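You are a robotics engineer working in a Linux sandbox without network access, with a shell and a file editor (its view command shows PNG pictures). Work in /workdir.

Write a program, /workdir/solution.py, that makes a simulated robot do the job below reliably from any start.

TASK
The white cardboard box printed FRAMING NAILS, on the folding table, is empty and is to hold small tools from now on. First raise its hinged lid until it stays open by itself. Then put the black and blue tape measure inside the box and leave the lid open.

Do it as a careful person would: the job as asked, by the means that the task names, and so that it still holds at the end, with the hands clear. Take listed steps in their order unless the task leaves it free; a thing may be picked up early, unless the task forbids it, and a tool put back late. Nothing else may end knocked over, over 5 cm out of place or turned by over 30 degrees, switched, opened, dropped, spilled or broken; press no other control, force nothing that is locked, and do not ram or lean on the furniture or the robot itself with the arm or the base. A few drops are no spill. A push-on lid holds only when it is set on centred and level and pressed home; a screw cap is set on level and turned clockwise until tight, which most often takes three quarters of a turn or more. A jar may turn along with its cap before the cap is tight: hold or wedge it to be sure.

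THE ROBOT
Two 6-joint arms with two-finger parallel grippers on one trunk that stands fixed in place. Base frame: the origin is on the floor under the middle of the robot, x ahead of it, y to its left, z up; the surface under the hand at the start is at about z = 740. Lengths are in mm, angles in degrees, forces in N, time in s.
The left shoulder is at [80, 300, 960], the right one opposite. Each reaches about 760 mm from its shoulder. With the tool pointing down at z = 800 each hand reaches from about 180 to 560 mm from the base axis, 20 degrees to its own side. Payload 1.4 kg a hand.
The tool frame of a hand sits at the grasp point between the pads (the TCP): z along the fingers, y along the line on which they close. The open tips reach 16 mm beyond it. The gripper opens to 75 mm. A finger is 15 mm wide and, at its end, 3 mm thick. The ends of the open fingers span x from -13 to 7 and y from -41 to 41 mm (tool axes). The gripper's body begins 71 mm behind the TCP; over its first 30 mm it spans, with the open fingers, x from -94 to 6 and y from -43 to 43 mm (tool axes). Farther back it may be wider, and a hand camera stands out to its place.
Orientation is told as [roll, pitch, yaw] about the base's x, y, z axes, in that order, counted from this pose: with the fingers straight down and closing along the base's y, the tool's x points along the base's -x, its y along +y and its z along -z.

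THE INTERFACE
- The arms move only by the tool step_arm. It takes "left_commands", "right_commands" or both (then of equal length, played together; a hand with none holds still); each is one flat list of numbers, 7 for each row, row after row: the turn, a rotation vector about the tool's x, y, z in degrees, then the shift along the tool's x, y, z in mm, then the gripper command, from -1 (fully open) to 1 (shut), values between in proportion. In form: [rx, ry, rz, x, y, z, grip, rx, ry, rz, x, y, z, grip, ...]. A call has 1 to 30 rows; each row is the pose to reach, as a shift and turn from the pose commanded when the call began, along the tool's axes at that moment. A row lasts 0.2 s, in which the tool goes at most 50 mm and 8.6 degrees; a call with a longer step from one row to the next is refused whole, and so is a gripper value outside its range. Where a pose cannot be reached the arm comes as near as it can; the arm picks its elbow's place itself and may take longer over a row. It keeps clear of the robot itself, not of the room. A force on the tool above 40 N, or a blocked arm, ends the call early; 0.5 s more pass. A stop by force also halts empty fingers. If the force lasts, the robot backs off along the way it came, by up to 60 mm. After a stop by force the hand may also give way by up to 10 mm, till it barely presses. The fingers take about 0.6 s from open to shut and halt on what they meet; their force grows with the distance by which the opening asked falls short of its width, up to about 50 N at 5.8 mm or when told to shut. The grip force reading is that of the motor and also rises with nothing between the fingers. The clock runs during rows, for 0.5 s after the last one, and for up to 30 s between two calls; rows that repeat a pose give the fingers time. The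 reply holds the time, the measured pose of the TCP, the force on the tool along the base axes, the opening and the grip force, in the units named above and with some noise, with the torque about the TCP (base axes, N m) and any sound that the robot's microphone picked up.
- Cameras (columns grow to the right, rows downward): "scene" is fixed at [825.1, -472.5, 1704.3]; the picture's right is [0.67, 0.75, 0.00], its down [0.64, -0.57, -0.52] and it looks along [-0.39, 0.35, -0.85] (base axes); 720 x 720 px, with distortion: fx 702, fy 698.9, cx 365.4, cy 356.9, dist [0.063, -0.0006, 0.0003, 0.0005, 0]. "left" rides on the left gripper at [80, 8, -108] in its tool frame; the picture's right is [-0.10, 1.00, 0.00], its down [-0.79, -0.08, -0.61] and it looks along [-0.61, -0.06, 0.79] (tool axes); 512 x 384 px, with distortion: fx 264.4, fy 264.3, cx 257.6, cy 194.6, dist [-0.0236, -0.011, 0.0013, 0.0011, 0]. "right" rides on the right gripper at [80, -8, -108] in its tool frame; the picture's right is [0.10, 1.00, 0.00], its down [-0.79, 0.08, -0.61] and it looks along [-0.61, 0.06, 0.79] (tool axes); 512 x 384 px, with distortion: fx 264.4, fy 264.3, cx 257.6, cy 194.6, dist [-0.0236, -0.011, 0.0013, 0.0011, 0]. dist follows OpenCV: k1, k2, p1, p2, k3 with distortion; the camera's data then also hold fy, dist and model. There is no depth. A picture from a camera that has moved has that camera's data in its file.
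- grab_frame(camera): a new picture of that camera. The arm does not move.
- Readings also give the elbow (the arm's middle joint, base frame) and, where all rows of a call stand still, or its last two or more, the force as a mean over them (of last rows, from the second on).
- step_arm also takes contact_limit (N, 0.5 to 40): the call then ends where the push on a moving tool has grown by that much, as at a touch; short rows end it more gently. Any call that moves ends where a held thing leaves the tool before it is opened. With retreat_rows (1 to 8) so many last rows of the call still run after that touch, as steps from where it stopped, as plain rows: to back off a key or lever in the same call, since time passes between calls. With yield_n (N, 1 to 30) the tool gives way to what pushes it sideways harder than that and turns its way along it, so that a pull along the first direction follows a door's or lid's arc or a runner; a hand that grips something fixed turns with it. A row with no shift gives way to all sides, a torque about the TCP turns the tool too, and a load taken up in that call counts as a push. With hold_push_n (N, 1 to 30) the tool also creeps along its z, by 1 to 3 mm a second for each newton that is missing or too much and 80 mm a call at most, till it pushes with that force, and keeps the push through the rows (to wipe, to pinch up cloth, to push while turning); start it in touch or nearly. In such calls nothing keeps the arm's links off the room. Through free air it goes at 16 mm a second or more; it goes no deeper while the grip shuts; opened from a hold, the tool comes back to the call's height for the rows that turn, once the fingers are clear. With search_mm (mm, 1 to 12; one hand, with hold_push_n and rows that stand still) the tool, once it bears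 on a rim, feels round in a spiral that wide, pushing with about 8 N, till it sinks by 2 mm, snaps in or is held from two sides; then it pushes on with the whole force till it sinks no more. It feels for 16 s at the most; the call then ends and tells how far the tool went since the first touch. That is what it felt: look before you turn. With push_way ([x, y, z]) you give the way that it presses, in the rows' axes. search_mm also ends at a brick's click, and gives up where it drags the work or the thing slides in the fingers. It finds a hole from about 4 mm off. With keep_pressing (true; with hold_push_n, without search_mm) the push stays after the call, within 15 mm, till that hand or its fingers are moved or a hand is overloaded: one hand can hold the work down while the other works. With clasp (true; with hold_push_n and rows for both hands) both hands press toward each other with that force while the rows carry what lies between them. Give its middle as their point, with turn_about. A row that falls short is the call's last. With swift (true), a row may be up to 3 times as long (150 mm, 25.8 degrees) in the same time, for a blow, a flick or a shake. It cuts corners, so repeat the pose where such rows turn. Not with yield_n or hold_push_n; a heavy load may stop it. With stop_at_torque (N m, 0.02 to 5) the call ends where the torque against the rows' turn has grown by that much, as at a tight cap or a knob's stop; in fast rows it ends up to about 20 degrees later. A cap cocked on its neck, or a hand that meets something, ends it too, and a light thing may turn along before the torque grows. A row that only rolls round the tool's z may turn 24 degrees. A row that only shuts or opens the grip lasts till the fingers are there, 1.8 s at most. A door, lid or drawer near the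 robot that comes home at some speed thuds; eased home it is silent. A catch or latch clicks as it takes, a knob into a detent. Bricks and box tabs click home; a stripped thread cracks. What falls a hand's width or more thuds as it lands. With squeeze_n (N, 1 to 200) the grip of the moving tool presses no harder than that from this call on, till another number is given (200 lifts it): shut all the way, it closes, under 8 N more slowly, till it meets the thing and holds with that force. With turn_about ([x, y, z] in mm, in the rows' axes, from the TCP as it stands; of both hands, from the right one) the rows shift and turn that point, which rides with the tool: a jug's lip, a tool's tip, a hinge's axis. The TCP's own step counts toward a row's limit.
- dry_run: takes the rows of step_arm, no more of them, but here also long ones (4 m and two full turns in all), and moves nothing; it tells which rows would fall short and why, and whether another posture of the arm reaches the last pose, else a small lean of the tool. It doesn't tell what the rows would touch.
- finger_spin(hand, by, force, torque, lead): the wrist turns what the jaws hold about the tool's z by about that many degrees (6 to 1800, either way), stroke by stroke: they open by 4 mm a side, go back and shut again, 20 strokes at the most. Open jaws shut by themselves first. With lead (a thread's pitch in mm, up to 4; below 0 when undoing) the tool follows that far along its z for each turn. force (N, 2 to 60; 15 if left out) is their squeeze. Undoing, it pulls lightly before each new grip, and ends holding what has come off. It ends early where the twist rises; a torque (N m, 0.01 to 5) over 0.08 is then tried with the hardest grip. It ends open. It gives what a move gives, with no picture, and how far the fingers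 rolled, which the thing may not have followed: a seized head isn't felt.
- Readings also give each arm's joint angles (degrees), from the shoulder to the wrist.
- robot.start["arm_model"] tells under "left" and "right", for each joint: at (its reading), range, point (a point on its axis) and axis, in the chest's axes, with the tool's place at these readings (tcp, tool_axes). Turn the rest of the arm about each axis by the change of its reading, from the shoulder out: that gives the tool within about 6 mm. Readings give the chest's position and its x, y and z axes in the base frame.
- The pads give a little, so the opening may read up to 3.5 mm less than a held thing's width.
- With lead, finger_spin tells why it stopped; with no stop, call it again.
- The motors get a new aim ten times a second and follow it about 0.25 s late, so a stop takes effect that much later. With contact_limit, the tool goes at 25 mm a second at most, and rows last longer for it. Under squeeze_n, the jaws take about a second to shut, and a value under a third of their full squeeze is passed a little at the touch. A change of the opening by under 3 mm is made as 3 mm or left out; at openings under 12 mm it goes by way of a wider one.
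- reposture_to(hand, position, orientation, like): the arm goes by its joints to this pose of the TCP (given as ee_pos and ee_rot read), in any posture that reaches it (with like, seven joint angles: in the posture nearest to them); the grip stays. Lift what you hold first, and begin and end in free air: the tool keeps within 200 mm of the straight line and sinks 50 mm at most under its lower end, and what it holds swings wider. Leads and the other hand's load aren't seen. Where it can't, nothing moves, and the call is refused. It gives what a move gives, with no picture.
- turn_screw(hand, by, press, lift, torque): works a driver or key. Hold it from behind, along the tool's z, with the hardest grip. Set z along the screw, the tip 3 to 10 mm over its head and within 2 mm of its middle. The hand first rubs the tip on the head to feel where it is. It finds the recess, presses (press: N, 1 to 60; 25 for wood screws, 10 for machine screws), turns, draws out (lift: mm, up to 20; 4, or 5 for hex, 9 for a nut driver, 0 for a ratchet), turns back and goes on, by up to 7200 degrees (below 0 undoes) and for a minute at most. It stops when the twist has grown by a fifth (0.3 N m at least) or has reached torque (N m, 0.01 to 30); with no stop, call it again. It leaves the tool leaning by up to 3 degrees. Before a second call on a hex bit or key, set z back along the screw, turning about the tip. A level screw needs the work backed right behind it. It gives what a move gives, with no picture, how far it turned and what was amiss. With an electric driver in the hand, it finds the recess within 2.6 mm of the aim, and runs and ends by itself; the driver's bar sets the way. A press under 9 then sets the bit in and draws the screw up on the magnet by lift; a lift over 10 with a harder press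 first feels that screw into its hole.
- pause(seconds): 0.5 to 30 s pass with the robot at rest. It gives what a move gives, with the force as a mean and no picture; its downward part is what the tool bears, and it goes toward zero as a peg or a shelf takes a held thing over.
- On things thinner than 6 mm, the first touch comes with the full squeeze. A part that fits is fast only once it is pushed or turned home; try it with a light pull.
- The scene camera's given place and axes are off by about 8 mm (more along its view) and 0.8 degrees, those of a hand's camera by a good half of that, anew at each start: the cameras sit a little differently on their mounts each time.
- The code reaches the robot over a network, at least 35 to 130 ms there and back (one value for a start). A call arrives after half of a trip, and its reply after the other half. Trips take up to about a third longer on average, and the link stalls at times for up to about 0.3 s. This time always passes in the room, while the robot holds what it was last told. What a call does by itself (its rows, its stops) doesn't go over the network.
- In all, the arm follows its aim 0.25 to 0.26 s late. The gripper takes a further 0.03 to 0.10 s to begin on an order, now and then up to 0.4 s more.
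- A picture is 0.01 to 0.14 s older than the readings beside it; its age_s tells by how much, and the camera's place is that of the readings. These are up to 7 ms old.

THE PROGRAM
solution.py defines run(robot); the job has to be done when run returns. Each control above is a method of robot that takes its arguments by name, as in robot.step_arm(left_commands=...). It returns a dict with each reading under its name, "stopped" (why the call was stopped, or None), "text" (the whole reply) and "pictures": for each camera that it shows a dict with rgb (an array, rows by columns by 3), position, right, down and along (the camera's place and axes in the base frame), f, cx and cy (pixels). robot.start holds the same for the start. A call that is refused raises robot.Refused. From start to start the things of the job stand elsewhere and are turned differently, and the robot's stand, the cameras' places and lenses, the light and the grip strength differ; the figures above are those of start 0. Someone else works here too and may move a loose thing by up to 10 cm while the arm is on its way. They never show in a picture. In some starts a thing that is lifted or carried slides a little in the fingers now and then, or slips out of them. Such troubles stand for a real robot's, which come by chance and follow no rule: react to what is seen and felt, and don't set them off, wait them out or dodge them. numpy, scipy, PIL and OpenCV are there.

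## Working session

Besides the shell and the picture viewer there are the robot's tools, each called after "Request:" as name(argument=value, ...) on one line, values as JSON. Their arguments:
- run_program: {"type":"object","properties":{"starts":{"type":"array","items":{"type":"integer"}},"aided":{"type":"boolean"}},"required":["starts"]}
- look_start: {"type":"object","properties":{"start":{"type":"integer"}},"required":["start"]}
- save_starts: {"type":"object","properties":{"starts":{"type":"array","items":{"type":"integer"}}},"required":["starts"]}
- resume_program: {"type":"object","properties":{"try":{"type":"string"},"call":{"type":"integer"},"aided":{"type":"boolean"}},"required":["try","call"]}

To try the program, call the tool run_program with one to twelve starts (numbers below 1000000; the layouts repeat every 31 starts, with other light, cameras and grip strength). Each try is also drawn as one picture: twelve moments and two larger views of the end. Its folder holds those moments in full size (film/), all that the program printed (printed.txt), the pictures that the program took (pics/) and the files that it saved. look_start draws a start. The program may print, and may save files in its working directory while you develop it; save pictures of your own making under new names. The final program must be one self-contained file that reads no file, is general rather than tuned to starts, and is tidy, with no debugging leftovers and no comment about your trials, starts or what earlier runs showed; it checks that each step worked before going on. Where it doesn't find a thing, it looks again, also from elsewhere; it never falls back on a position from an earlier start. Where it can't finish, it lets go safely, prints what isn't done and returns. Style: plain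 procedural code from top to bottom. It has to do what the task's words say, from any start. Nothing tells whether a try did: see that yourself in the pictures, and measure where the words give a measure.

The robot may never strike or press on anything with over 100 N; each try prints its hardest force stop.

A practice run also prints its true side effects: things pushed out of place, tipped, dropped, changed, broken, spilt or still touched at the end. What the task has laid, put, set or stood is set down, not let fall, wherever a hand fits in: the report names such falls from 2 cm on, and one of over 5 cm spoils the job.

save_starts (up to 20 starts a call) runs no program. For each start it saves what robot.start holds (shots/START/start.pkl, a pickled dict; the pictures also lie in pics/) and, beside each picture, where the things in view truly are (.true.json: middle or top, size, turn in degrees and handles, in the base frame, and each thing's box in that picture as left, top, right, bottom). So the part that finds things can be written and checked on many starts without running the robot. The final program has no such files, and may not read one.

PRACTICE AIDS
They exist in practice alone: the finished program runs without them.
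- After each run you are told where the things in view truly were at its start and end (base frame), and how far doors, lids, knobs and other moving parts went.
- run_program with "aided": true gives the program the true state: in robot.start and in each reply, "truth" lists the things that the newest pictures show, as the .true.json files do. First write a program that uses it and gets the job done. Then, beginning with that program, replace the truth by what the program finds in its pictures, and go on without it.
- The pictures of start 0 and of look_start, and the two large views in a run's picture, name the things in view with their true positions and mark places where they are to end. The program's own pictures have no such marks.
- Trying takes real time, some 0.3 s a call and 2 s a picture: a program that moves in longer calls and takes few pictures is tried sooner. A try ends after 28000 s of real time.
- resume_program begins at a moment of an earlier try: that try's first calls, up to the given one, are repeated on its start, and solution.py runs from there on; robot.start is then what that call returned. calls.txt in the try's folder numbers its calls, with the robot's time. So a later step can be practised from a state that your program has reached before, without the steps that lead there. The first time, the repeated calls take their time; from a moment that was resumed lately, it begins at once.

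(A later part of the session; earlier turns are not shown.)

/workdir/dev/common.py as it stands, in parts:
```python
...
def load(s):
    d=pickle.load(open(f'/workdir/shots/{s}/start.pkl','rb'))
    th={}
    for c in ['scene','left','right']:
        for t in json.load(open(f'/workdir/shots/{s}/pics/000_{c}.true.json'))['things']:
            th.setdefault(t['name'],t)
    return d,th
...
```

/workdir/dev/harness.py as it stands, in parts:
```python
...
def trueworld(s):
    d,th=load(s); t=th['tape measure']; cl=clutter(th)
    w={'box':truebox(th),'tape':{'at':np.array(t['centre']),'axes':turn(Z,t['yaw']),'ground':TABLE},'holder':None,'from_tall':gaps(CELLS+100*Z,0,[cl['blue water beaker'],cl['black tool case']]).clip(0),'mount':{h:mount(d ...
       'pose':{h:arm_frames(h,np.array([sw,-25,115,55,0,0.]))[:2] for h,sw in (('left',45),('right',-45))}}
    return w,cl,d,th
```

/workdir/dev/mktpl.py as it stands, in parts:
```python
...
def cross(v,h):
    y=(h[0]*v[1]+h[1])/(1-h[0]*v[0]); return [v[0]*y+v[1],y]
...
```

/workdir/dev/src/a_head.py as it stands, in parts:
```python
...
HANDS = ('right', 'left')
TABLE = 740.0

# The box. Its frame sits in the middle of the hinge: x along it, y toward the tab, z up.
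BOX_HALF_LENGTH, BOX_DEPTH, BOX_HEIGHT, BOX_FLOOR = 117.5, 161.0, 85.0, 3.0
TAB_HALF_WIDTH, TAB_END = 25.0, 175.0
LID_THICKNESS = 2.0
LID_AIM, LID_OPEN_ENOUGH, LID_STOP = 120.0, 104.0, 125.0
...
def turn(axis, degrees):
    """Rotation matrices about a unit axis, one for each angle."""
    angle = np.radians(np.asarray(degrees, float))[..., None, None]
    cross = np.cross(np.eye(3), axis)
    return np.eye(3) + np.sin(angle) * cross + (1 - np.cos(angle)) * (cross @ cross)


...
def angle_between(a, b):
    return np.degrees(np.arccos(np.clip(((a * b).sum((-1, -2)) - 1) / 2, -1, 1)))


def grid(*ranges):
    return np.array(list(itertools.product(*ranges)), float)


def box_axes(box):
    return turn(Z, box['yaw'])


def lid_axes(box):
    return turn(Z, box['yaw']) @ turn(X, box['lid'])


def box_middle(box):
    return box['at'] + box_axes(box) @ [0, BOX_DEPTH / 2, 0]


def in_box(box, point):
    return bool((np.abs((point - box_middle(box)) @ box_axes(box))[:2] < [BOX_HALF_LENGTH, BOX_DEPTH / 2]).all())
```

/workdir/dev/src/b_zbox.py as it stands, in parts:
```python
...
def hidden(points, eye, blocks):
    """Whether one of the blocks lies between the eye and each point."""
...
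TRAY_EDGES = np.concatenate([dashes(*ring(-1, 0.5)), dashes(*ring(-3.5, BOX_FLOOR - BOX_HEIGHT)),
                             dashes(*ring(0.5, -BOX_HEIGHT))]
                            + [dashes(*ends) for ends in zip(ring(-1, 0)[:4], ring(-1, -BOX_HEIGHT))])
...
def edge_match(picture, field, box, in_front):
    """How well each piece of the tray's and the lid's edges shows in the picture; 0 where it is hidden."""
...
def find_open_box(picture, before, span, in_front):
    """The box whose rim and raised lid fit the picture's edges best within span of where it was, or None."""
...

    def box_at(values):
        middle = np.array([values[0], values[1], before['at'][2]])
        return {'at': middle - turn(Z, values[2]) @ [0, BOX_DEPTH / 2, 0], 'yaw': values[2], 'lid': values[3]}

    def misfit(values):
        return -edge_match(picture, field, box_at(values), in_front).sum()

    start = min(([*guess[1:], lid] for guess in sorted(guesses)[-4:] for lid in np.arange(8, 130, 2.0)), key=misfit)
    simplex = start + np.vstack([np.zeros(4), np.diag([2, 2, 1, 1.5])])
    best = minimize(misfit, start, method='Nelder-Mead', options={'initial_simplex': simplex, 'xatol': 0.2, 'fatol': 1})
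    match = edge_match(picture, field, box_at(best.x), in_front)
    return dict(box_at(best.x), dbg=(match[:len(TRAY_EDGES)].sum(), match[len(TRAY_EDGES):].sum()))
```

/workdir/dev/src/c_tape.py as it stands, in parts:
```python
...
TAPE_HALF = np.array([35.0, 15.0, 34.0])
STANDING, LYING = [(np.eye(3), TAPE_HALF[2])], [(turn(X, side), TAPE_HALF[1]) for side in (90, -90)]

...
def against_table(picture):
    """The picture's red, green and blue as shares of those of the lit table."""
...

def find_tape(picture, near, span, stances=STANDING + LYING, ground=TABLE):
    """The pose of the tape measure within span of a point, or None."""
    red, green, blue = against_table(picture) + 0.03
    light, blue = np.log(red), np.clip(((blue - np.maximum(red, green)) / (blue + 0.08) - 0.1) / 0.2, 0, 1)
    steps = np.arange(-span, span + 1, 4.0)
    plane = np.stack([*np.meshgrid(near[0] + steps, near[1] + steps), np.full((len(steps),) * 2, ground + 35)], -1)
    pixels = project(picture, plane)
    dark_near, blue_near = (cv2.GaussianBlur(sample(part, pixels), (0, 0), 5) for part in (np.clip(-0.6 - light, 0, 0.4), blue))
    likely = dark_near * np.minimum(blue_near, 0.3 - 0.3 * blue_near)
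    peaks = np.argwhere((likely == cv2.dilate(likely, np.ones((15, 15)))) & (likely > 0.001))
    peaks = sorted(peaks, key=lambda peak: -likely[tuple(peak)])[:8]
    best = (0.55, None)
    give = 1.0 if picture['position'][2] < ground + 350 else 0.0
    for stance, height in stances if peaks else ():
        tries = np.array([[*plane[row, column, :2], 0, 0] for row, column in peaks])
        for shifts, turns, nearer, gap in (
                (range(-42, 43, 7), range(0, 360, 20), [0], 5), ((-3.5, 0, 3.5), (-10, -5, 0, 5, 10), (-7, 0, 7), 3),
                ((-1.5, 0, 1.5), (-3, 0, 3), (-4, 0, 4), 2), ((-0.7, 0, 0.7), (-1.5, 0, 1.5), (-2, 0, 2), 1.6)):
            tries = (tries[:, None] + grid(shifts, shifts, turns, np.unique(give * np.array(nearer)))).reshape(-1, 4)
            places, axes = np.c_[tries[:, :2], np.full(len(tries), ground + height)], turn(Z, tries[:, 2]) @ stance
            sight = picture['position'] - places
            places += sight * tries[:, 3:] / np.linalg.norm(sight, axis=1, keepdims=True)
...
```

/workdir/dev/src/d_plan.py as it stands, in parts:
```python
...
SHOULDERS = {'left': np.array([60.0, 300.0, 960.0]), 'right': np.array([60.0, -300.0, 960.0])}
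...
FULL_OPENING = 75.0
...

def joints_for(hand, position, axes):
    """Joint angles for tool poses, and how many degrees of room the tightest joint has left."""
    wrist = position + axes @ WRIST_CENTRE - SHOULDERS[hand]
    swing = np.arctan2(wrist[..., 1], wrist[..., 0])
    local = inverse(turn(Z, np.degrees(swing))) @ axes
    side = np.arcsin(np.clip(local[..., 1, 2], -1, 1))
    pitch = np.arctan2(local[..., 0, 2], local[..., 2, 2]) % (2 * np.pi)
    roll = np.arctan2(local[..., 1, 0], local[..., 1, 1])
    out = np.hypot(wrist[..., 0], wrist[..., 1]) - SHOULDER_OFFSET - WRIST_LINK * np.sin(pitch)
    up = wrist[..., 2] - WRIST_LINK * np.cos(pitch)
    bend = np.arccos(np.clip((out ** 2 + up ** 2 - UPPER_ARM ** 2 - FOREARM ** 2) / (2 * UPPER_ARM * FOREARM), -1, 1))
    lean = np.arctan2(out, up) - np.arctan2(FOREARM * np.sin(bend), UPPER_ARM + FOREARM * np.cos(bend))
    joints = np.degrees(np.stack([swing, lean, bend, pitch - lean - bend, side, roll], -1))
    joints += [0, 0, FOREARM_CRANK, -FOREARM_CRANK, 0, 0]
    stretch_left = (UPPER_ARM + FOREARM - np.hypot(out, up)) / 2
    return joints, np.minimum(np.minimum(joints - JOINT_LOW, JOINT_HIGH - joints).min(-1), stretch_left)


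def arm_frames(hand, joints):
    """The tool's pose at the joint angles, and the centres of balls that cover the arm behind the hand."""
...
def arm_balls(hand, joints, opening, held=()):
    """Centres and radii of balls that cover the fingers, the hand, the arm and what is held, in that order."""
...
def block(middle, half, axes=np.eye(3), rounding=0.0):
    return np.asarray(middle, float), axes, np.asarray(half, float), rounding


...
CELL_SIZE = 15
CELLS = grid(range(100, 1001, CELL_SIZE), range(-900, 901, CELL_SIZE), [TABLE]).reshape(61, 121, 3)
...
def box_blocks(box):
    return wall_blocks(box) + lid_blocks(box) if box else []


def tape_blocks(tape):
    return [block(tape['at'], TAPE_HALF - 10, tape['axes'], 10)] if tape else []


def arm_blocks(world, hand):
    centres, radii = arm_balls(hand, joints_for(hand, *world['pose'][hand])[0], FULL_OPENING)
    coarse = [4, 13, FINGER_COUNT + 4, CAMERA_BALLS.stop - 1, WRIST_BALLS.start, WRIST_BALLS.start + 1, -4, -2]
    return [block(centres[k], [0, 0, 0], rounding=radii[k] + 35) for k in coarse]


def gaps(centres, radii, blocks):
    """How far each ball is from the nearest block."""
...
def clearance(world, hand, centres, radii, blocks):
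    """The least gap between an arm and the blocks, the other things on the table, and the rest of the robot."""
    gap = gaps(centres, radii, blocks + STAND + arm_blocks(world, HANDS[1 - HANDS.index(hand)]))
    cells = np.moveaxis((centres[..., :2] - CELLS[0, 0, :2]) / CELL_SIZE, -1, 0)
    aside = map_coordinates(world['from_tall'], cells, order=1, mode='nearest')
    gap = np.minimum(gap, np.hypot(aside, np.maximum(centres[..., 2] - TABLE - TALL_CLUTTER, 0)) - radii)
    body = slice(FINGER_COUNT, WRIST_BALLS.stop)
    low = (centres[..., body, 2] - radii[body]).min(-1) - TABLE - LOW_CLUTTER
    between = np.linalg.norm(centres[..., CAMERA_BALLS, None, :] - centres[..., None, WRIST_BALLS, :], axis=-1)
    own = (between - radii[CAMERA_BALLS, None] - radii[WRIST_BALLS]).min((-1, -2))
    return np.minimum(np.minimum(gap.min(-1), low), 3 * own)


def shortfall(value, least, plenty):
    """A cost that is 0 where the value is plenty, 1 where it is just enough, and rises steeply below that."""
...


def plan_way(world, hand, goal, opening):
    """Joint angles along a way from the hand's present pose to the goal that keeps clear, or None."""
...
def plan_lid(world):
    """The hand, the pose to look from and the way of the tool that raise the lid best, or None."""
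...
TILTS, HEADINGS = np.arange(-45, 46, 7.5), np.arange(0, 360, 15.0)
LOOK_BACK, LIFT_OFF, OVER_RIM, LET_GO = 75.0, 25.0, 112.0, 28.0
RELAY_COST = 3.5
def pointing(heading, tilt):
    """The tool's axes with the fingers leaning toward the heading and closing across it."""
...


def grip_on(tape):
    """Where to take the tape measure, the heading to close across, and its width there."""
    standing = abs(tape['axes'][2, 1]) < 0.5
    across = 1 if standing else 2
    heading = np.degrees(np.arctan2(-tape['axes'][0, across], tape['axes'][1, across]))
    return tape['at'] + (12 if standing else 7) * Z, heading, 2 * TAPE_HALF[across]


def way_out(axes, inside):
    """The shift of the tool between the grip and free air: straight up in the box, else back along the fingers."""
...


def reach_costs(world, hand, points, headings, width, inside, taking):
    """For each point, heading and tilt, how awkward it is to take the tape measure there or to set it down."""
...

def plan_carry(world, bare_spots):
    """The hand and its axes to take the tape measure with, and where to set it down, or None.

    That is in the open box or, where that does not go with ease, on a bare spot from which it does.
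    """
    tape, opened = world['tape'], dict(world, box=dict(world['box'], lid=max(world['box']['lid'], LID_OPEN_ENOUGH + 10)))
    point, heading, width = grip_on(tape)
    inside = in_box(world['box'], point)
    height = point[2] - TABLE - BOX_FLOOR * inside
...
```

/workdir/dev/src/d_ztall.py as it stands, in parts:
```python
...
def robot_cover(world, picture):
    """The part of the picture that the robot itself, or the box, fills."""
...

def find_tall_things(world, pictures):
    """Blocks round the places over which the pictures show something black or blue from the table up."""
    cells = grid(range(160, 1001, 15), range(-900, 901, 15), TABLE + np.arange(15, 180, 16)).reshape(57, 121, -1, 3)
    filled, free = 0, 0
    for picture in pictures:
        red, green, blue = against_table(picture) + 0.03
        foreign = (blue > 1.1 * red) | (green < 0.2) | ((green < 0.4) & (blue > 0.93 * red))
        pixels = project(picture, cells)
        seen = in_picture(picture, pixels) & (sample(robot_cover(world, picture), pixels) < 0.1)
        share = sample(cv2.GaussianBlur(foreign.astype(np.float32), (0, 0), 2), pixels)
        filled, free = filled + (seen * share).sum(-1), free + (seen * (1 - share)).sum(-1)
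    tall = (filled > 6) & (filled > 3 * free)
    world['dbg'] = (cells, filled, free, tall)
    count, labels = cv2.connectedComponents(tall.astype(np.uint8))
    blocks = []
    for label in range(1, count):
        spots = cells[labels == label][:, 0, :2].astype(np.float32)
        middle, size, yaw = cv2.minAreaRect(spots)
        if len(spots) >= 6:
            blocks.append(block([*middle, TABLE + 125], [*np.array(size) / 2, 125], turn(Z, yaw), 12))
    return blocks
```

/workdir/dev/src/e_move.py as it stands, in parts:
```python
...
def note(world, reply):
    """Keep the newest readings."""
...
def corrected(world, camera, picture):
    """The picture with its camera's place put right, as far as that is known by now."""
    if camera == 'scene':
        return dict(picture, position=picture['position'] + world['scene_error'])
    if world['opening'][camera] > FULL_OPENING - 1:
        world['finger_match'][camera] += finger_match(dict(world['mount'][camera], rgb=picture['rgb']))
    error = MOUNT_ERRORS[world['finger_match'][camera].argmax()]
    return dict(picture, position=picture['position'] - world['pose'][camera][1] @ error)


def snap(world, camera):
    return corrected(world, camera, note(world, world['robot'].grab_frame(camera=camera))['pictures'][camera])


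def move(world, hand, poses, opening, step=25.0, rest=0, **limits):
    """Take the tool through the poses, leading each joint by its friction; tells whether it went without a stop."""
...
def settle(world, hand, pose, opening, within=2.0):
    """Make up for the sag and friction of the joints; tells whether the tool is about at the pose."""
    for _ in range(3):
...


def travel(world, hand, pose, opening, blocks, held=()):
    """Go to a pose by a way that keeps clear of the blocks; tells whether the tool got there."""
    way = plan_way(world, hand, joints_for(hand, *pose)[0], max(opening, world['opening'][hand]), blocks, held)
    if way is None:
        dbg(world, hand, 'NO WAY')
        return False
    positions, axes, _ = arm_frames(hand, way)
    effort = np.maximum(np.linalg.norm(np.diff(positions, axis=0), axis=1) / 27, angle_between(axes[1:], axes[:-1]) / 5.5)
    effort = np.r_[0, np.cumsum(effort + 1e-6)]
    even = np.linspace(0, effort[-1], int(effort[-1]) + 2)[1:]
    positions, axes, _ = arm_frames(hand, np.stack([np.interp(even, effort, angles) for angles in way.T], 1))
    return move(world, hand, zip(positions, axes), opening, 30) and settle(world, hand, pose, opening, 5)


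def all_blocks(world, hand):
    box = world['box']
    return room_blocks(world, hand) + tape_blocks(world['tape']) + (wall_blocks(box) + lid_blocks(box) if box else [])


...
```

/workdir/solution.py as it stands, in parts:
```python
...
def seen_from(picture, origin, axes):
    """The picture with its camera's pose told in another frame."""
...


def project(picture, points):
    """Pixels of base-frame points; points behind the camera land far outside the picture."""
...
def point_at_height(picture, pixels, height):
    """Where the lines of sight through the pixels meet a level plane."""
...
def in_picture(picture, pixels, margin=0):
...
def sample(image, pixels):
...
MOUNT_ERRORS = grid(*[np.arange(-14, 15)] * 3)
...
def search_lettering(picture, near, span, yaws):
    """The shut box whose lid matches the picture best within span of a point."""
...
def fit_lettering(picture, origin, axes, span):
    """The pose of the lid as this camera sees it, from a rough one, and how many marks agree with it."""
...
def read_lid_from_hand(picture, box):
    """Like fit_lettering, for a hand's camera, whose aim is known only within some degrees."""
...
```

```bash
cd /workdir/dev && python - <<'E'
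p='/workdir/dev/src/d_plan.py'; s=open(p).read()
a=s.index('def plan_carry')
s=s[:a]+'''def places_to_put(world, width, height):
    """Each hand's choices to set the tape measure down, with their costs for each spot, heading and tilt.

    They lie in the open box or, to try again from there with either hand, on a bare spot of the table.
    """
    box, now = world['box'], dict(world, pose=world['parked'])
    opened = with_lid_open(now)
    floor = box_middle(box) + grid(range(-60, 61, 20), range(-24, 25, 12), [BOX_FLOOR - BOX_HEIGHT + height]) @ box_axes(box).T
    table = world['bare'] + height * Z
    put = {hand: reach_costs(opened, hand, floor, HEADINGS, width, True, False) for hand in HANDS}
    then = np.min([(reach_costs(opened, hand, table, HEADINGS, width, False, True) + put[hand].min((0, 1))).min(-1)
                   for hand in HANDS], 0)
    then = np.minimum(then, np.roll(then, len(HEADINGS) // 2, 1))[..., None] + RELAY_COST
    return ([(hand, True, floor, put[hand]) for hand in HANDS]
            + [(hand, False, table, reach_costs(now, hand, table, HEADINGS, width, False, False) + then)
               for hand in HANDS if len(table)])


def with_lid_open(world):
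    return world if lid_is_open(world['box']) else dict(world, box=dict(world['box'], lid=LID_AIM))


def plan_take(world):
    """The hand, and its heading and tilt, with which to take the tape measure so that it gets into the box best."""
    point, heading, width = grip_on(world['tape'])
    from_box, now = in_box(world['box'], point), dict(world, pose=world['parked'])
    flips, twists = grid((0, 180), (0, -12, 12, -24, 24) if width < 50 else (0,)).T
    plans = []
    for hand, inside, _, put in places_to_put(world, width, grip_height(width)):
        cost = reach_costs(with_lid_open(now) if inside else now, hand, point[None], heading + flips + twists, width,
                           from_box, True)[0] + (twists[:, None] / 14) ** 2 + put.min((0, 1))
        grasp, tilt = np.unravel_index(cost.argmin(), cost.shape)
        plans.append({'cost': cost.min(), 'hand': hand, 'heading': heading + flips[grasp] + twists[grasp],
                      'tilt': TILTS[tilt], 'inside': inside, 'from_box': from_box, 'width': width})
    return min(plans, key=lambda plan: plan['cost'])


def plan_put(world, take):
    """The cost and the pose of setting the tape measure down as it is held, and whether that is in the box."""
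    plans = []
    for hand, inside, spots, cost in places_to_put(world, take['width'], grip_height(take['width'])):
        if hand == take['hand'] and (lid_is_open(world['box']) or not inside):
            cost = cost[..., TILTS == take['tilt']]
            spot, heading, _ = np.unravel_index(cost.argmin(), cost.shape)
            plans.append((cost.min(), (spots[spot], pointing(HEADINGS[heading], take['tilt'])), inside))
    return min(plans, key=lambda plan: plan[0], default=(np.inf, None, False))


def plan_view(world, spot):
    """A hand and a pose from which its camera looks down on the spot, clear of the fingers, or None."""
    heading, tilt, distance = grid(range(-120, 121, 20), (-15, 0, 15, 30, 45), (240, 280, 320)).T
    axes, plans = pointing(heading, tilt), []
    for hand in HANDS:
        camera = world['mount'][hand]['position']
        places = spot - np.einsum('nij,nj->ni', axes, camera + distance[:, None] * [-0.33, 0, 0.94])
        joints, room = joints_for(hand, places, axes)
        blocks = box_blocks(world['box'])
        gap = clearance(dict(world, pose=world['parked']), hand, *arm_balls(hand, joints, FULL_OPENING), blocks)
        cost = shortfall(room, 4, 16) + shortfall(gap, 20, 50) + shortfall(places[:, 2], TABLE + 120, TABLE + 140)
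        cost += 5 * hidden(spot, places + axes @ camera, blocks) + ((tilt + 15) / 50) ** 2
        cost += np.linalg.norm(places - world['pose'][hand][0], axis=1) / 250 + angle_between(axes, world['pose'][hand][1]) / 90
        plans.append((cost.min(), hand, (places[cost.argmin()], axes[cost.argmin()])))
    cost, hand, pose = min(plans, key=lambda plan: plan[0])
    return (hand, pose) if cost < 100 else None
'''
s=s.replace('''    return tape['at'] + (12 if standing else 7) * Z, heading, 2 * TAPE_HALF[across]
''','''    width = 2 * TAPE_HALF[across]
    return tape['at'] + (grip_height(width) - TAPE_HALF[3 - across]) * Z, heading, width
''')
s=s.replace('''def grip_on(tape):''','''def grip_height(width):
    """How high over its support the tape measure is taken: standing across its thickness, or lying across its height."""
    return 46.0 if width < 50 else 22.0


def grip_on(tape):''')
open(p,'w').write(s)

p='/workdir/dev/src/a_head.py'; s=open(p).read()
s=s.replace('''def in_box(''','''def lid_is_open(box):
    return box['lid'] >= LID_OPEN_ENOUGH


def in_box(''')
open(p,'w').write(s)

p='/workdir/dev/src/d_ztall.py'; s=open(p).read()
a=s.index('def find_tall_things')
s=s[:a]+'''def map_tall_things(world, pictures):
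    """How far each cell of the table is from a place where the pictures show something black or blue reach high up."""
    columns = CELLS[:, :, None] + np.arange(15, 195, 16)[:, None] * Z
    filled, free = 0, 0
    for picture in pictures:
        red, green, blue = against_table(picture) + 0.03
        foreign = (blue > 1.1 * red) | (green < 0.2) | ((green < 0.4) & (blue > 0.93 * red))
        pixels = project(picture, columns)
        seen = in_picture(picture, pixels) & (sample(robot_cover(world, picture), pixels) < 0.1)
        share = sample(cv2.GaussianBlur(foreign.astype(np.float32), (0, 0), 2), pixels)
        filled, free = filled + (seen * share).sum(-1), free + (seen * (1 - share)).sum(-1)
    known = [box_middle(world['box']) * [1, 1, 0]] + ([world['tape']['at'] * [1, 1, 0]] if world['tape'] else [])
    tall = (filled > 6) & (filled > 2.5 * free) & (CELLS[..., 0] > 280)
    tall &= gaps(CELLS * [1, 1, 0], 0, [block(at, [0, 0, 0]) for at in known]) > 110
    tall = cv2.morphologyEx(tall.astype(np.uint8), cv2.MORPH_OPEN, np.ones((3, 3), np.uint8))
    world['dbg'] = (CELLS, filled, free, tall)
    return np.maximum(CELL_SIZE * cv2.distanceTransform(1 - tall, cv2.DIST_L2, 5) - 12, 0)


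def bare_spots(world, picture):
    """Spots between the arms where the picture shows nothing but table, or where the tape measure stands now."""
    red, green, blue = against_table(picture) + 0.03
    light = cv2.GaussianBlur(np.log(green), (0, 0), 1.5)
    steep = np.hypot(*np.gradient(light)) * picture['f'] / np.linalg.norm(picture['position'] - TABLE_MIDDLE) > 0.03
    odd = steep | (green < 0.35) | (blue > 1.15 * red) | (blue < 0.75 * red) | (robot_cover(world, picture) > 0.1)
    spots = grid(range(280, 561, 35), range(-210, 281, 35), [TABLE])
    patches = spots[:, None] + grid(range(-60, 61, 6), range(-60, 61, 6), [0])
    pixels = project(picture, patches)
    odd = (sample(odd.astype(np.float32), pixels) > 0.5) | ~in_picture(picture, pixels)
    odd |= hidden(patches, picture['position'], box_blocks(world['box']))
    if world['tape']:
        odd &= ~hidden(patches, picture['position'], tape_blocks(world['tape'])) & (gaps(patches, 0, tape_blocks(world['tape'])) > 25)
    tab = world['box']['at'] + box_axes(world['box']) @ [0, TAB_END + 50, -BOX_HEIGHT]
    apart = gaps(spots, 0, [block(box_middle(world['box']), [BOX_HALF_LENGTH, BOX_DEPTH / 2, 100], box_axes(world['box']))]
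                 + ([] if lid_is_open(world['box']) else [block(tab, [0, 0, 0], rounding=60)]))
    cost = odd.mean(1) + (apart < 70)
    order = np.argsort(cost)[:30]
    world['dbg2'] = spots, cost
    return spots[order[cost[order] < 0.08]]
'''
open(p,'w').write(s)
p='/workdir/dev/src/a_head.py'; s=open(p).read()
s=s.replace("TABLE = 740.0\n","TABLE = 740.0\nTABLE_MIDDLE = np.array([480.0, 0.0, TABLE])\n")
open(p,'w').write(s)

p='/workdir/dev/src/b_zbox.py'; s=open(p).read()
s=s.replace('''    start = min(([*guess[1:], lid] for guess in sorted(guesses)[-4:] for lid in np.arange(8, 130, 2.0)), key=misfit)
    simplex = start + np.vstack([np.zeros(4), np.diag([2, 2, 1, 1.5])])
    best = minimize(misfit, start, method='Nelder-Mead', options={'initial_simplex': simplex, 'xatol': 0.2, 'fatol': 1})
    match = edge_match(picture, field, box_at(best.x), in_front)
    return dict(box_at(best.x), dbg=(match[:len(TRAY_EDGES)].sum(), match[len(TRAY_EDGES):].sum()))
''','''    def refined(places):
        start = min(([*place, lid] for place in places for lid in np.arange(8, 130, 2.0)), key=misfit)
        simplex = start + np.vstack([np.zeros(4), np.diag([2, 2, 1, 1.5])])
        return minimize(misfit, start, method='Nelder-Mead', options={'initial_simplex': simplex, 'xatol': 0.2, 'fatol': 1})

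    stayed, moved = refined([[*box_middle(before)[:2], before['yaw']]]), refined([guess[1:] for guess in sorted(guesses)[-4:]])
    box = box_at((moved if moved.fun < stayed.fun - 12 else stayed).x)
    match = edge_match(picture, field, box, in_front)
    box['dbg'] = (match[:len(TRAY_EDGES)].sum(), match[len(TRAY_EDGES):].sum())
    return box if match[:len(TRAY_EDGES)].sum() > 25 and match[len(TRAY_EDGES):].sum() > 7 else None


def find_shut_box(picture, near, span):
    """The box, found by the lettering on its shut or barely raised lid within span of a point, or None."""
    guess = search_lettering(picture, near, span, np.arange(0, 360, 5))
    count, origin, axes = fit_lettering(picture, guess['at'], lid_axes(guess), 15)
    if count < 15:
        return None
    lid, yaw = np.degrees([np.arctan2(axes[2, 1], axes[2, 2]), np.arctan2(axes[1, 0], axes[0, 0])])
    lid = lid if lid > 8 else 0.0
    centre = turn(Z, yaw) @ turn(X, lid) @ [0, BOX_DEPTH / 2, LID_THICKNESS]
    pixel = project(picture, origin + axes @ [0, BOX_DEPTH / 2, LID_THICKNESS])
    return {'at': point_at_height(picture, pixel, TABLE + BOX_HEIGHT + centre[2]) - centre, 'yaw': yaw, 'lid': lid, 'dbg': (count,)}


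def find_box(picture, before, in_front):
    """The box as the picture shows it, or None; before is how it was last seen, if it was."""
    if not before:
        return find_shut_box(picture, TABLE_MIDDLE, 450)
    return find_shut_box(picture, box_middle(before), 130) or find_open_box(picture, before, 130, in_front)


def box_has_moved(before, now):
    return np.linalg.norm(box_middle(now) - box_middle(before)) > 12 or angle_between(box_axes(now), box_axes(before)) > 6
''')
open(p,'w').write(s)

p='/workdir/dev/src/c_tape.py'; s=open(p).read()
s=s.replace("def find_tape(picture, near, span, stances=STANDING + LYING, ground=TABLE):","def find_tape(picture, near, span, ground=TABLE, ruled_out=()):")
s=s.replace("    peaks = np.argwhere(","    for spot in ruled_out:\n        likely[np.linalg.norm((plane - spot)[..., :2], axis=-1) < 50] = 0\n    peaks = np.argwhere(")
s=s.replace("in stances if peaks","in STANCES if peaks")
s=s.replace("STANDING, LYING = [(np.eye(3), TAPE_HALF[2])], [(turn(X, side), TAPE_HALF[1]) for side in (90, -90)]","STANCES = [(np.eye(3), TAPE_HALF[2]), (turn(X, 90), TAPE_HALF[1]), (turn(X, -90), TAPE_HALF[1])]")
open(p,'w').write(s)

p='/workdir/dev/src/e_move.py'; s=open(p).read()
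s=s.replace('''    """The picture with its camera's place put right, as far as that is known by now."""
    if camera == 'scene':
        return dict(picture, position=picture['position'] + world['scene_error'])
''','''    """The picture with the arms' poses, and a hand's camera put in its true place as far as that is known by now."""
    picture = dict(picture, poses=dict(world['pose']))
    if camera == 'scene':
        return picture
''')
s=s.replace("    return corrected(world, camera, note(world, world['robot'].grab_frame(camera=camera))['pictures'][camera])",
"""    picture = corrected(world, camera, note(world, world['robot'].grab_frame(camera=camera))['pictures'][camera])
    dbg_keep(world, camera, picture)
    return picture""")
a=s.index('def travel'); b=s.index('    if way is None')
s=s[:a]+'''def travel(world, hand, pose, opening):
    """Go to a pose by a way that keeps clear of everything; tells whether the tool got there."""
    way = plan_way(world, hand, joints_for(hand, *pose)[0], max(opening, world['opening'][hand]))
'''+s[b:]
a=s.index('def all_blocks')
s=s[:a]+'''def folded(hand, swing):
    """The joint angles of an arm that is drawn in high over the table and swung out to its own side."""
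    return np.array([np.sign(SHOULDERS[hand][1]) * swing, -25, 115, 55, 0, 0], float)


def park(world, hand):
    """Fold the arm away, where it hides the least from the scene camera; tells whether it got there."""
    joints = np.array([folded(hand, swing) for swing in (45, 30, 60, 15, 75, 90)])
    centres, radii = arm_balls(hand, joints, FULL_OPENING)
    cost = 0.05 * np.arange(len(joints)) + shortfall(clearance(world, hand, centres, radii, box_blocks(world['box'])), 5, 50)
    for sight in [box_middle(world['box']) if world['box'] else TABLE_MIDDLE, world['tape_seen_at']]:
        ray = (world['eye'] - sight) / np.linalg.norm(world['eye'] - sight)
        aside = (np.linalg.norm(np.cross(centres - sight, ray), axis=-1) - radii).min(-1)
        cost += (np.maximum(170 - aside, 0) / 100) ** 2
    pose = world['parked'][hand] = arm_frames(hand, joints[cost.argmin()])[:2]
    return np.linalg.norm(world['pose'][hand][0] - pose[0]) < 15 or travel(world, hand, pose, FULL_OPENING)


def reach_out(world, hand, pose, opening):
    """Travel with one hand after the other has been put away."""
    park(world, other_hand(hand))
    return travel(world, hand, pose, opening)
'''
open(p,'w').write(s)
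p='/workdir/dev/src/d_plan.py'; s=open(p).read()
s=s.replace("HANDS[1 - HANDS.index(hand)]","other_hand(hand)")
s=s.replace("def joints_for(","def other_hand(hand):\n    return HANDS[1 - HANDS.index(hand)]\n\n\ndef joints_for(")
open(p,'w').write(s)
E
cat > src/f_job.py <<'E'

# ---------------------------------------------------------------- looking

def survey(world):
    """Draw both arms in, and take pictures of the table from each hand on the way."""
    pictures = []
    for hand in HANDS:
        for swing in (-20, 45):
            travel(world, hand, arm_frames(hand, folded(hand, swing))[:2], FULL_OPENING)
            pictures.append(snap(world, hand))
    return pictures


def view_from_hand(world, spot):
    """A picture of the spot from a hand that goes over it, or None."""
    view = plan_view(world, spot)
    return snap(world, view[0]) if view and reach_out(world, *view, FULL_OPENING) else None


def spots_round(near):
    """Places to look at, one after the other, for something that should be near a point."""
    spots = grid((280, 430, 580), range(-360, 361, 180), [TABLE + 30])
    return [np.r_[near[:2], TABLE + 30], *spots[np.argsort(np.linalg.norm(spots - near, axis=1))]]


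def arms_in_front(world):
    return [part for hand in HANDS for part in arm_blocks(world, hand)]


def look_for_box(world, pictures):
    """Find the box in the pictures or else from a hand; tells whether it was found."""
    box, before = None, world['box']
    for picture in pictures:
        box = box or find_box(picture, before, arms_in_front(world))
    for spot in [] if box else spots_round(box_middle(before) if before else TABLE_MIDDLE)[:4 if before else None]:
        picture = view_from_hand(world, spot + 60 * Z)
        box = picture and find_box(picture, before, [])
        if box:
            break
    dbg(world, 'box', dbg_box(world, box))
    world['box'] = box or before
    return bool(box)


def tape_is_in_box(world):
    return bool(world['tape']) and in_box(world['box'], world['tape']['at'])


def saw_tape(world, tape):
    world['tape'] = tape
    if tape:
        world['tape_seen_at'] = tape['at']
    dbg(world, 'tape', dbg_tape(world, tape))
    return tape


def look_for_tape(world, scene):
    """Find the tape measure in the scene's picture or else from a hand; where it is hidden, it is taken to have stayed."""
    if world['tape']:
        return saw_tape(world, find_tape(scene, world['tape']['at'], 130) or world['tape'])
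    if saw_tape(world, find_tape(scene, TABLE_MIDDLE, 450, ruled_out=world['ruled_out'])):
        return world['tape']
    in_the_box = [box_middle(world['box']) - 50 * Z] if lid_is_open(world['box']) else []
    first, *others = spots_round(world['tape_seen_at'])
    for spot in [first] + in_the_box + others:
        picture = view_from_hand(world, spot)
        if picture and saw_tape(world, find_tape(picture, spot, 200)):
            return world['tape']
    return None


def box_has_stayed(world):
    """Look whether the box is still where it was, and if not, take note of its new place."""
    box = find_box(snap(world, 'scene'), world['box'], arms_in_front(world))
    dbg(world, 'stay', dbg_box(world, box))
    if box and box_has_moved(world['box'], box):
        world['box'] = box
        return False
    return True


# ---------------------------------------------------------------- raising the lid

def raise_lid(world):
    """Hook the shut fingertips under the tab and take it round the hinge; gives up where something is amiss."""
    box, plan = world['box'], plan_lid(world)
    if not plan:
        return
    hand, origin, skew = plan['hand'], box['at'], np.eye(3)
    dbg(world, hand, 'lid plan %.1f %s' % (plan['cost'], np.round(plan['dbg'], 1)))
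    if not reach_out(world, hand, plan['look'], 0):
        return
    count, seen_origin, seen_axes = read_lid_from_hand(snap(world, hand), box)
    if count >= 25:
        position, skew = world['pose'][hand][0], lid_axes(box) @ seen_axes.T
        origin = position + skew @ (seen_origin - position)
    dbg(world, hand, 'lettering %d off %s skew %.1f' % (count, (origin - box['at']).round(), angle_between(skew, np.eye(3))))
    if np.linalg.norm(origin - box['at']) > 50 or angle_between(skew, np.eye(3)) > 13 or not box_has_stayed(world):
        return
    axes = skew.T @ box_axes(box) @ plan['axes']
    outside, under, *arc, away = [(origin + box_axes(box) @ place, axes) for place in plan['places']]
    above = (outside[0] + 50 * Z, axes)
    if not (move(world, hand, [above], 0) and move(world, hand, [outside], 0) and settle(world, hand, outside, 0, 3)
            and box_has_stayed(world)):
        move(world, hand, [above], 0)
        return
    if not (move(world, hand, [under], 0, 10) and settle(world, hand, under, 0, 2.5)):
        move(world, hand, [outside, above], 0)
        return
    if move(world, hand, arc, 0, 14):
        move(world, hand, [away], 0)
        world['box'] = dict(box, lid=LID_AIM)
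    else:
        move(world, hand, [(world['pose'][hand][0] - 60 * axes[:, 2], axes)], 0)
        world['box'] = find_box(snap(world, 'scene'), box, arms_in_front(world)) or box


# ---------------------------------------------------------------- carrying the tape measure

def aim_at_tape(world, take):
    """Look at the tape measure from the hand, twice and from ever nearer; gives the pose to grip it in, or None."""
    hand, heading = take['hand'], take['heading']
    for share, allowed in ((0.65, 45), (0, 15)):
        point, across, width = grip_on(world['tape'])
        if not saw_tape(world, find_tape(snap(world, hand), point, 130, TABLE + BOX_FLOOR * take['from_box'])):
            world['ruled_out'].append(point)
            return None
        new_point, new_across, new_width = grip_on(world['tape'])
        turned = (new_across - across + 90) % 180 - 90
        if np.linalg.norm(new_point - point) > allowed or abs(turned) > 20 or new_width != width:
            return None
        heading += turned
        axes = pointing(heading, take['tilt'])
        if share:
            nearer = (new_point + share * way_out(axes, take['from_box']), axes)
            move(world, hand, [nearer], FULL_OPENING, 15)
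            settle(world, hand, nearer, FULL_OPENING, 4)
    return new_point, axes


def take_tape(world):
    """Grip the tape measure where it is; gives the plan by which it is held, or None."""
    for _ in range(4):
        take = world['tape'] and plan_take(world)
        if not take or take['cost'] >= 100:
            return None
        hand, axes = take['hand'], pointing(take['heading'], take['tilt'])
        out = way_out(axes, take['from_box'])
        dbg(world, hand, 'take %.1f heading %.0f tilt %.0f inside %s' % (take['cost'], take['heading'], take['tilt'], take['inside']))
        if not reach_out(world, hand, (grip_on(world['tape'])[0] + out, axes), FULL_OPENING):
            return None
        grip = aim_at_tape(world, take)
        if not grip:
            continue
        if move(world, hand, [grip], FULL_OPENING, 8) and settle(world, hand, grip, FULL_OPENING, 4):
            move(world, hand, [world['pose'][hand]], 0, rest=3)
            dbg(world, hand, 'gripped %.1f err %s' % (world['opening'][hand], (world['pose'][hand][0] - grip[0]).round(1)))
            if -8 < world['opening'][hand] - take['width'] < (15 if take['width'] < 50 else 5):
                world['holder'], world['tape'] = hand, None
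                return take
            move(world, hand, [world['pose'][hand]], FULL_OPENING, rest=3)
        move(world, hand, [(grip[0] + out, grip[1])], FULL_OPENING, 15)
    return None


def still_held(world):
    """Whether the tape measure is still between the fingers; if not, it has to be looked for below them."""
    hand = world['holder']
    if hand and world['opening'][hand] < 15:
        dbg(world, hand, 'LOST')
        world['holder'], world['tape_seen_at'] = None, world['pose'][hand][0]
    return bool(world['holder'])


def feel_down(world, hand, pose):
    """Lower the held tape measure till the tool no longer follows; tells how far above the pose that is."""
    move(world, hand, [(pose[0] + 15 * Z, pose[1])], 0, 8, contact_limit=14)
    lag = 0
    for _ in range(30):
        height = world['pose'][hand][0][2]
        if lag > 11 or height < pose[0][2] - 25 or not still_held(world):
            break
        move(world, hand, [(np.r_[pose[0][:2], height - 5], pose[1])], 0)
        sunk = height - world['pose'][hand][0][2]
        lag = lag + 5 - sunk if sunk < 2.5 else 0
        dbg(world, hand, 'down %.1f sunk %.1f fz %.1f' % (world['pose'][hand][0][2] - pose[0][2], sunk, world['reply'][hand + '_force'][2]))
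    return world['pose'][hand][0][2] - pose[0][2]


def set_down(world, take, pose, inside):
    """Set the tape measure down from right above the pose, let go and draw back; tells whether that was done."""
    hand, opening = take['hand'], min(take['width'] + LET_GO, FULL_OPENING)
    out = (pose[0] + way_out(pose[1], inside), pose[1])
    if not inside:
        move(world, hand, [(pose[0] + LIFT_OFF * Z, pose[1])], 0, 15)
    if feel_down(world, hand, pose) > 35 or not still_held(world):
        move(world, hand, [out], 0, 15)
        return False
    position, axes = world['pose'][hand]
    move(world, hand, [(position + 7 * Z, axes)], 0)
    move(world, hand, [world['pose'][hand]], opening, rest=3)
    world['holder'], world['tape_seen_at'] = None, position
    dbg(world, hand, 'let go')
    move(world, hand, [(world['pose'][hand][0] + way_out(axes, inside), axes)], opening, 12)
    return True


def carry_tape(world):
    """Take the tape measure and set it down in the box, or on the way there, and look whether it is there."""
    take = take_tape(world)
    if not take:
        return
    hand = take['hand']
    cost, pose, inside = plan_put(world, take)
    position, axes = world['pose'][hand]
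    home = (position, axes), take['from_box']
    move(world, hand, [(position + LIFT_OFF * Z, axes), (position + way_out(axes, take['from_box']), axes)], 0, 12)
    for attempt in range(5):
        if not still_held(world):
            return
        if cost >= 100 or attempt >= 3:
            pose, inside = home
        dbg(world, hand, 'put %.1f inside %s open %.1f' % (cost, inside, world['opening'][hand]))
        if (travel(world, hand, (pose[0] + way_out(pose[1], inside), pose[1]), 0) and still_held(world)
                and box_has_stayed(world) and set_down(world, take, pose, inside)):
            spot = world['tape_seen_at'] - 12 * Z
            picture = view_from_hand(world, spot)
            saw_tape(world, picture and find_tape(picture, spot, 100, TABLE + BOX_FLOOR * inside))
            return
        cost, pose, inside = plan_put(world, take)


# ---------------------------------------------------------------- the job

def new_world(robot):
    """Everything that is known about the robot and the table, to begin with."""
    world = {'robot': robot, 'pose': {}, 'opening': {}, 'holder': None, 'box': None, 'tape': None,
             'tape_seen_at': TABLE_MIDDLE, 'ruled_out': [], 'from_tall': np.full(CELLS.shape[:2], 1e3),
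             'lead': {hand: np.zeros(6) for hand in HANDS},
             'parked': {hand: arm_frames(hand, folded(hand, 45))[:2] for hand in HANDS},
             'finger_match': {hand: -(MOUNT_ERRORS ** 2).sum(1) / 5000 for hand in HANDS}}
    pictures = note(world, robot.start)['pictures']
    world['eye'] = np.asarray(pictures['scene']['position'], float)
    world['mount'] = {hand: seen_from(pictures[hand], *world['pose'][hand]) for hand in HANDS}
    return world


def lid_would_hinder(world):
    """Whether the tape measure stands where the raised lid would keep the hands from it."""
    now = plan_take(world)
    return not now['inside'] and now['cost'] < plan_take(with_lid_open(world))['cost'] - 2


def do_job(world):
    """Look, do the next step, and look again, till both steps hold; gives what is left undone."""
    pictures = [corrected(world, hand, world['robot'].start['pictures'][hand]) for hand in HANDS] + survey(world)
    moved_aside = False
    for _ in range(12):
        for hand in HANDS:
            park(world, hand)
        scene = snap(world, 'scene')
        if not look_for_box(world, [scene] + pictures):
            return 'the box was not found'
        if not tape_is_in_box(world):
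            look_for_tape(world, scene)
        if pictures:
            world['from_tall'], pictures = map_tall_things(world, pictures + [scene]), []
        world['bare'] = bare_spots(world, scene)
        if lid_is_open(world['box']):
            if tape_is_in_box(world):
                return None
            if not world['tape']:
                return 'the tape measure was not found'
            carry_tape(world)
        elif world['tape'] and not moved_aside and lid_would_hinder(world):
            moved_aside = True
            carry_tape(world)
        else:
            raise_lid(world)
        if world['holder']:
            break
    return 'the tape measure is not in the box' if lid_is_open(world['box']) else 'the lid is not open'


def run(robot):
    world = new_world(robot)
    try:
        undone = do_job(world)
    except robot.Refused as refusal:
        undone = f'the robot refused a move ({refusal})'
    dbg_end(world, undone)
    print(f'Not done: {undone}.' if undone else 'The lid is open and the tape measure is in the box.')
E
cat > dbg.py <<'E'

import pickle

def thing(world, name):
    for t in world['reply'].get('truth') or []:
        world.setdefault('truth', {})[t['name']] = t
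    return world.get('truth', {}).get(name)

def true_box(world):
    l = thing(world, 'framing nail box lid')
    if l: return {'at': np.array(l['pivot']), 'yaw': np.degrees(np.arctan2(l['axis'][1], l['axis'][0])), 'lid': l['now']}

def dbg_box(world, box):
    if not box: return 'None'
    b = true_box(world)
    if not b: return '%s %.0f lid %.0f %s' % (box_middle(box)[:2].round(), box['yaw'], box['lid'], np.round(box['dbg']))
    return 'err %s %.0f lid %.0f %s' % ((box_middle(box) - box_middle(b))[:2].round(), (box['yaw'] - b['yaw'] + 180) % 360 - 180, box['lid'], np.round(box['dbg']))

def dbg_tape(world, tape):
    if not tape: return 'None'
    t = thing(world, 'tape measure'); p, h, w = grip_on(tape)
    if not t: return '%s %.0f w%.0f score %.2f' % (tape['at'].round(), h, w, tape['dbg'][0])
    return 'err %s %.0f w%.0f score %.2f' % ((tape['at'] - t['centre']).round(), (h - t['yaw'] + 90) % 180 - 90, w, tape['dbg'][0])

def dbg_keep(world, camera, picture):
    thing(world, '')
    world.setdefault('kept', []).append({'camera': camera, 'picture': dict(picture, rgb=cv2.imencode('.png', picture['rgb'])[1]), 'truth': dict(world.get('truth', {})), 'box': world['box'], 'tape': world['tape'], 'time': world.get('time', 0)})

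def dbg_end(world, undone):
    dbg(world, 'end', str(undone))
    pickle.dump(world['kept'], open('kept.pkl', 'wb'))

def dbg(world, hand, text):
    b = true_box(world); r = world['reply']; t = thing(world, 'tape measure')
    extra = ''
    if b:
        b0 = world.setdefault('box0', b)
        now = ' | lid %.0f shift %s %.0f' % (b['lid'], ((box_middle(b) - box_middle(b0)) @ box_axes(b0)).round() + 0, (b['yaw'] - b0['yaw'] + 180) % 360 - 180 + 0.001)
        if now != world.get('box_was'): extra = world['box_was'] = now
    if t and (t['centre'], t['yaw'], t['tilt']) != world.get('tape_was'):
        extra += ' | tape %s %s %s' % (t['centre'], t['yaw'], t['tilt']); world['tape_was'] = (t['centre'], t['yaw'], t['tilt'])
    world['time'] = r.get('time', world.get('time', 0))
    open('log.txt', 'a').write('%5.1f %s %s%s\n' % (world['time'], hand, text, extra))
E
cat > build.sh <<'E'
cd /workdir/dev && cat src/[a-f]_*.py dbg.py $1 > ../solution.py && python -m py_compile ../solution.py && python -m pyflakes ../solution.py 2>/dev/null
E
sh build.sh; sed -i 's/\[a-e\]_/[a-f]_/' harness.py; cat > z.py <<'E'
from harness import *
exec(open('dbg.py').read())
for s in (6,23,21):
    P=pickle.load(open(f'/workdir/runs/009_start{s}/parked.pkl','rb')); w,cl,d,th=trueworld(s); w['parked']=dict(w['pose'])
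    sc=dict(P['pictures']['scene'],poses=P['pose'])
    t=time.time(); b=find_box(sc,None,[]); print(b,time.time()-t)
    w['bare']=bare_spots(w,sc); print(len(w['bare']),time.time()-t); p=plan_take(w); print(p,time.time()-t); print(plan_put(with_lid_open(w),p)[::2], plan_view(w,w['tape']['at'])[0],time.time()-t)
E
python z.py
```

```text
{'at': array([468.17486123, -99.48106022, 825.        ]), 'yaw': np.float64(-131.57970978227326), 'lid': 0.0, 'dbg': (84,)} 1.2484376430511475
30 1.4030907154083252
{'cost': np.float64(3.847633395900724), 'hand': 'right', 'heading': np.float64(49.00000000000001), 'tilt': np.float64(30.0), 'inside': True, 'from_box': False, 'width': np.float64(30.0)} 2.8787155151367188
(np.float64(2.1178774468822676), True) left 4.345094680786133
{'at': array([ 531.83060437, -173.67343287,  825.        ]), 'yaw': np.float64(-38.70763099963097), 'lid': 0.0, 'dbg': (84,)} 1.372232437133789
30 1.5524084568023682
{'cost': np.float64(6.798482094091535), 'hand': 'left', 'heading': np.float64(-82.0), 'tilt': np.float64(0.0), 'inside': False, 'from_box': False, 'width': np.float64(30.0)} 2.911064386367798
(np.float64(6.798482094091535), False) left 4.243653297424316
{'at': array([ 435.21762641, -196.69637653,  825.        ]), 'yaw': np.float64(-24.002727886709593), 'lid': 0.0, 'dbg': (84,)} 1.4078500270843506
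30 1.5642755031585693
{'cost': np.float64(6.680185064953756), 'hand': 'left', 'heading': np.float64(22.000000000000007), 'tilt': np.float64(37.5), 'inside': True, 'from_box': False, 'width': np.float64(30.0)} 2.9424335956573486
(np.float64(3.0631465478103674), True) left 4.224718809127808
```

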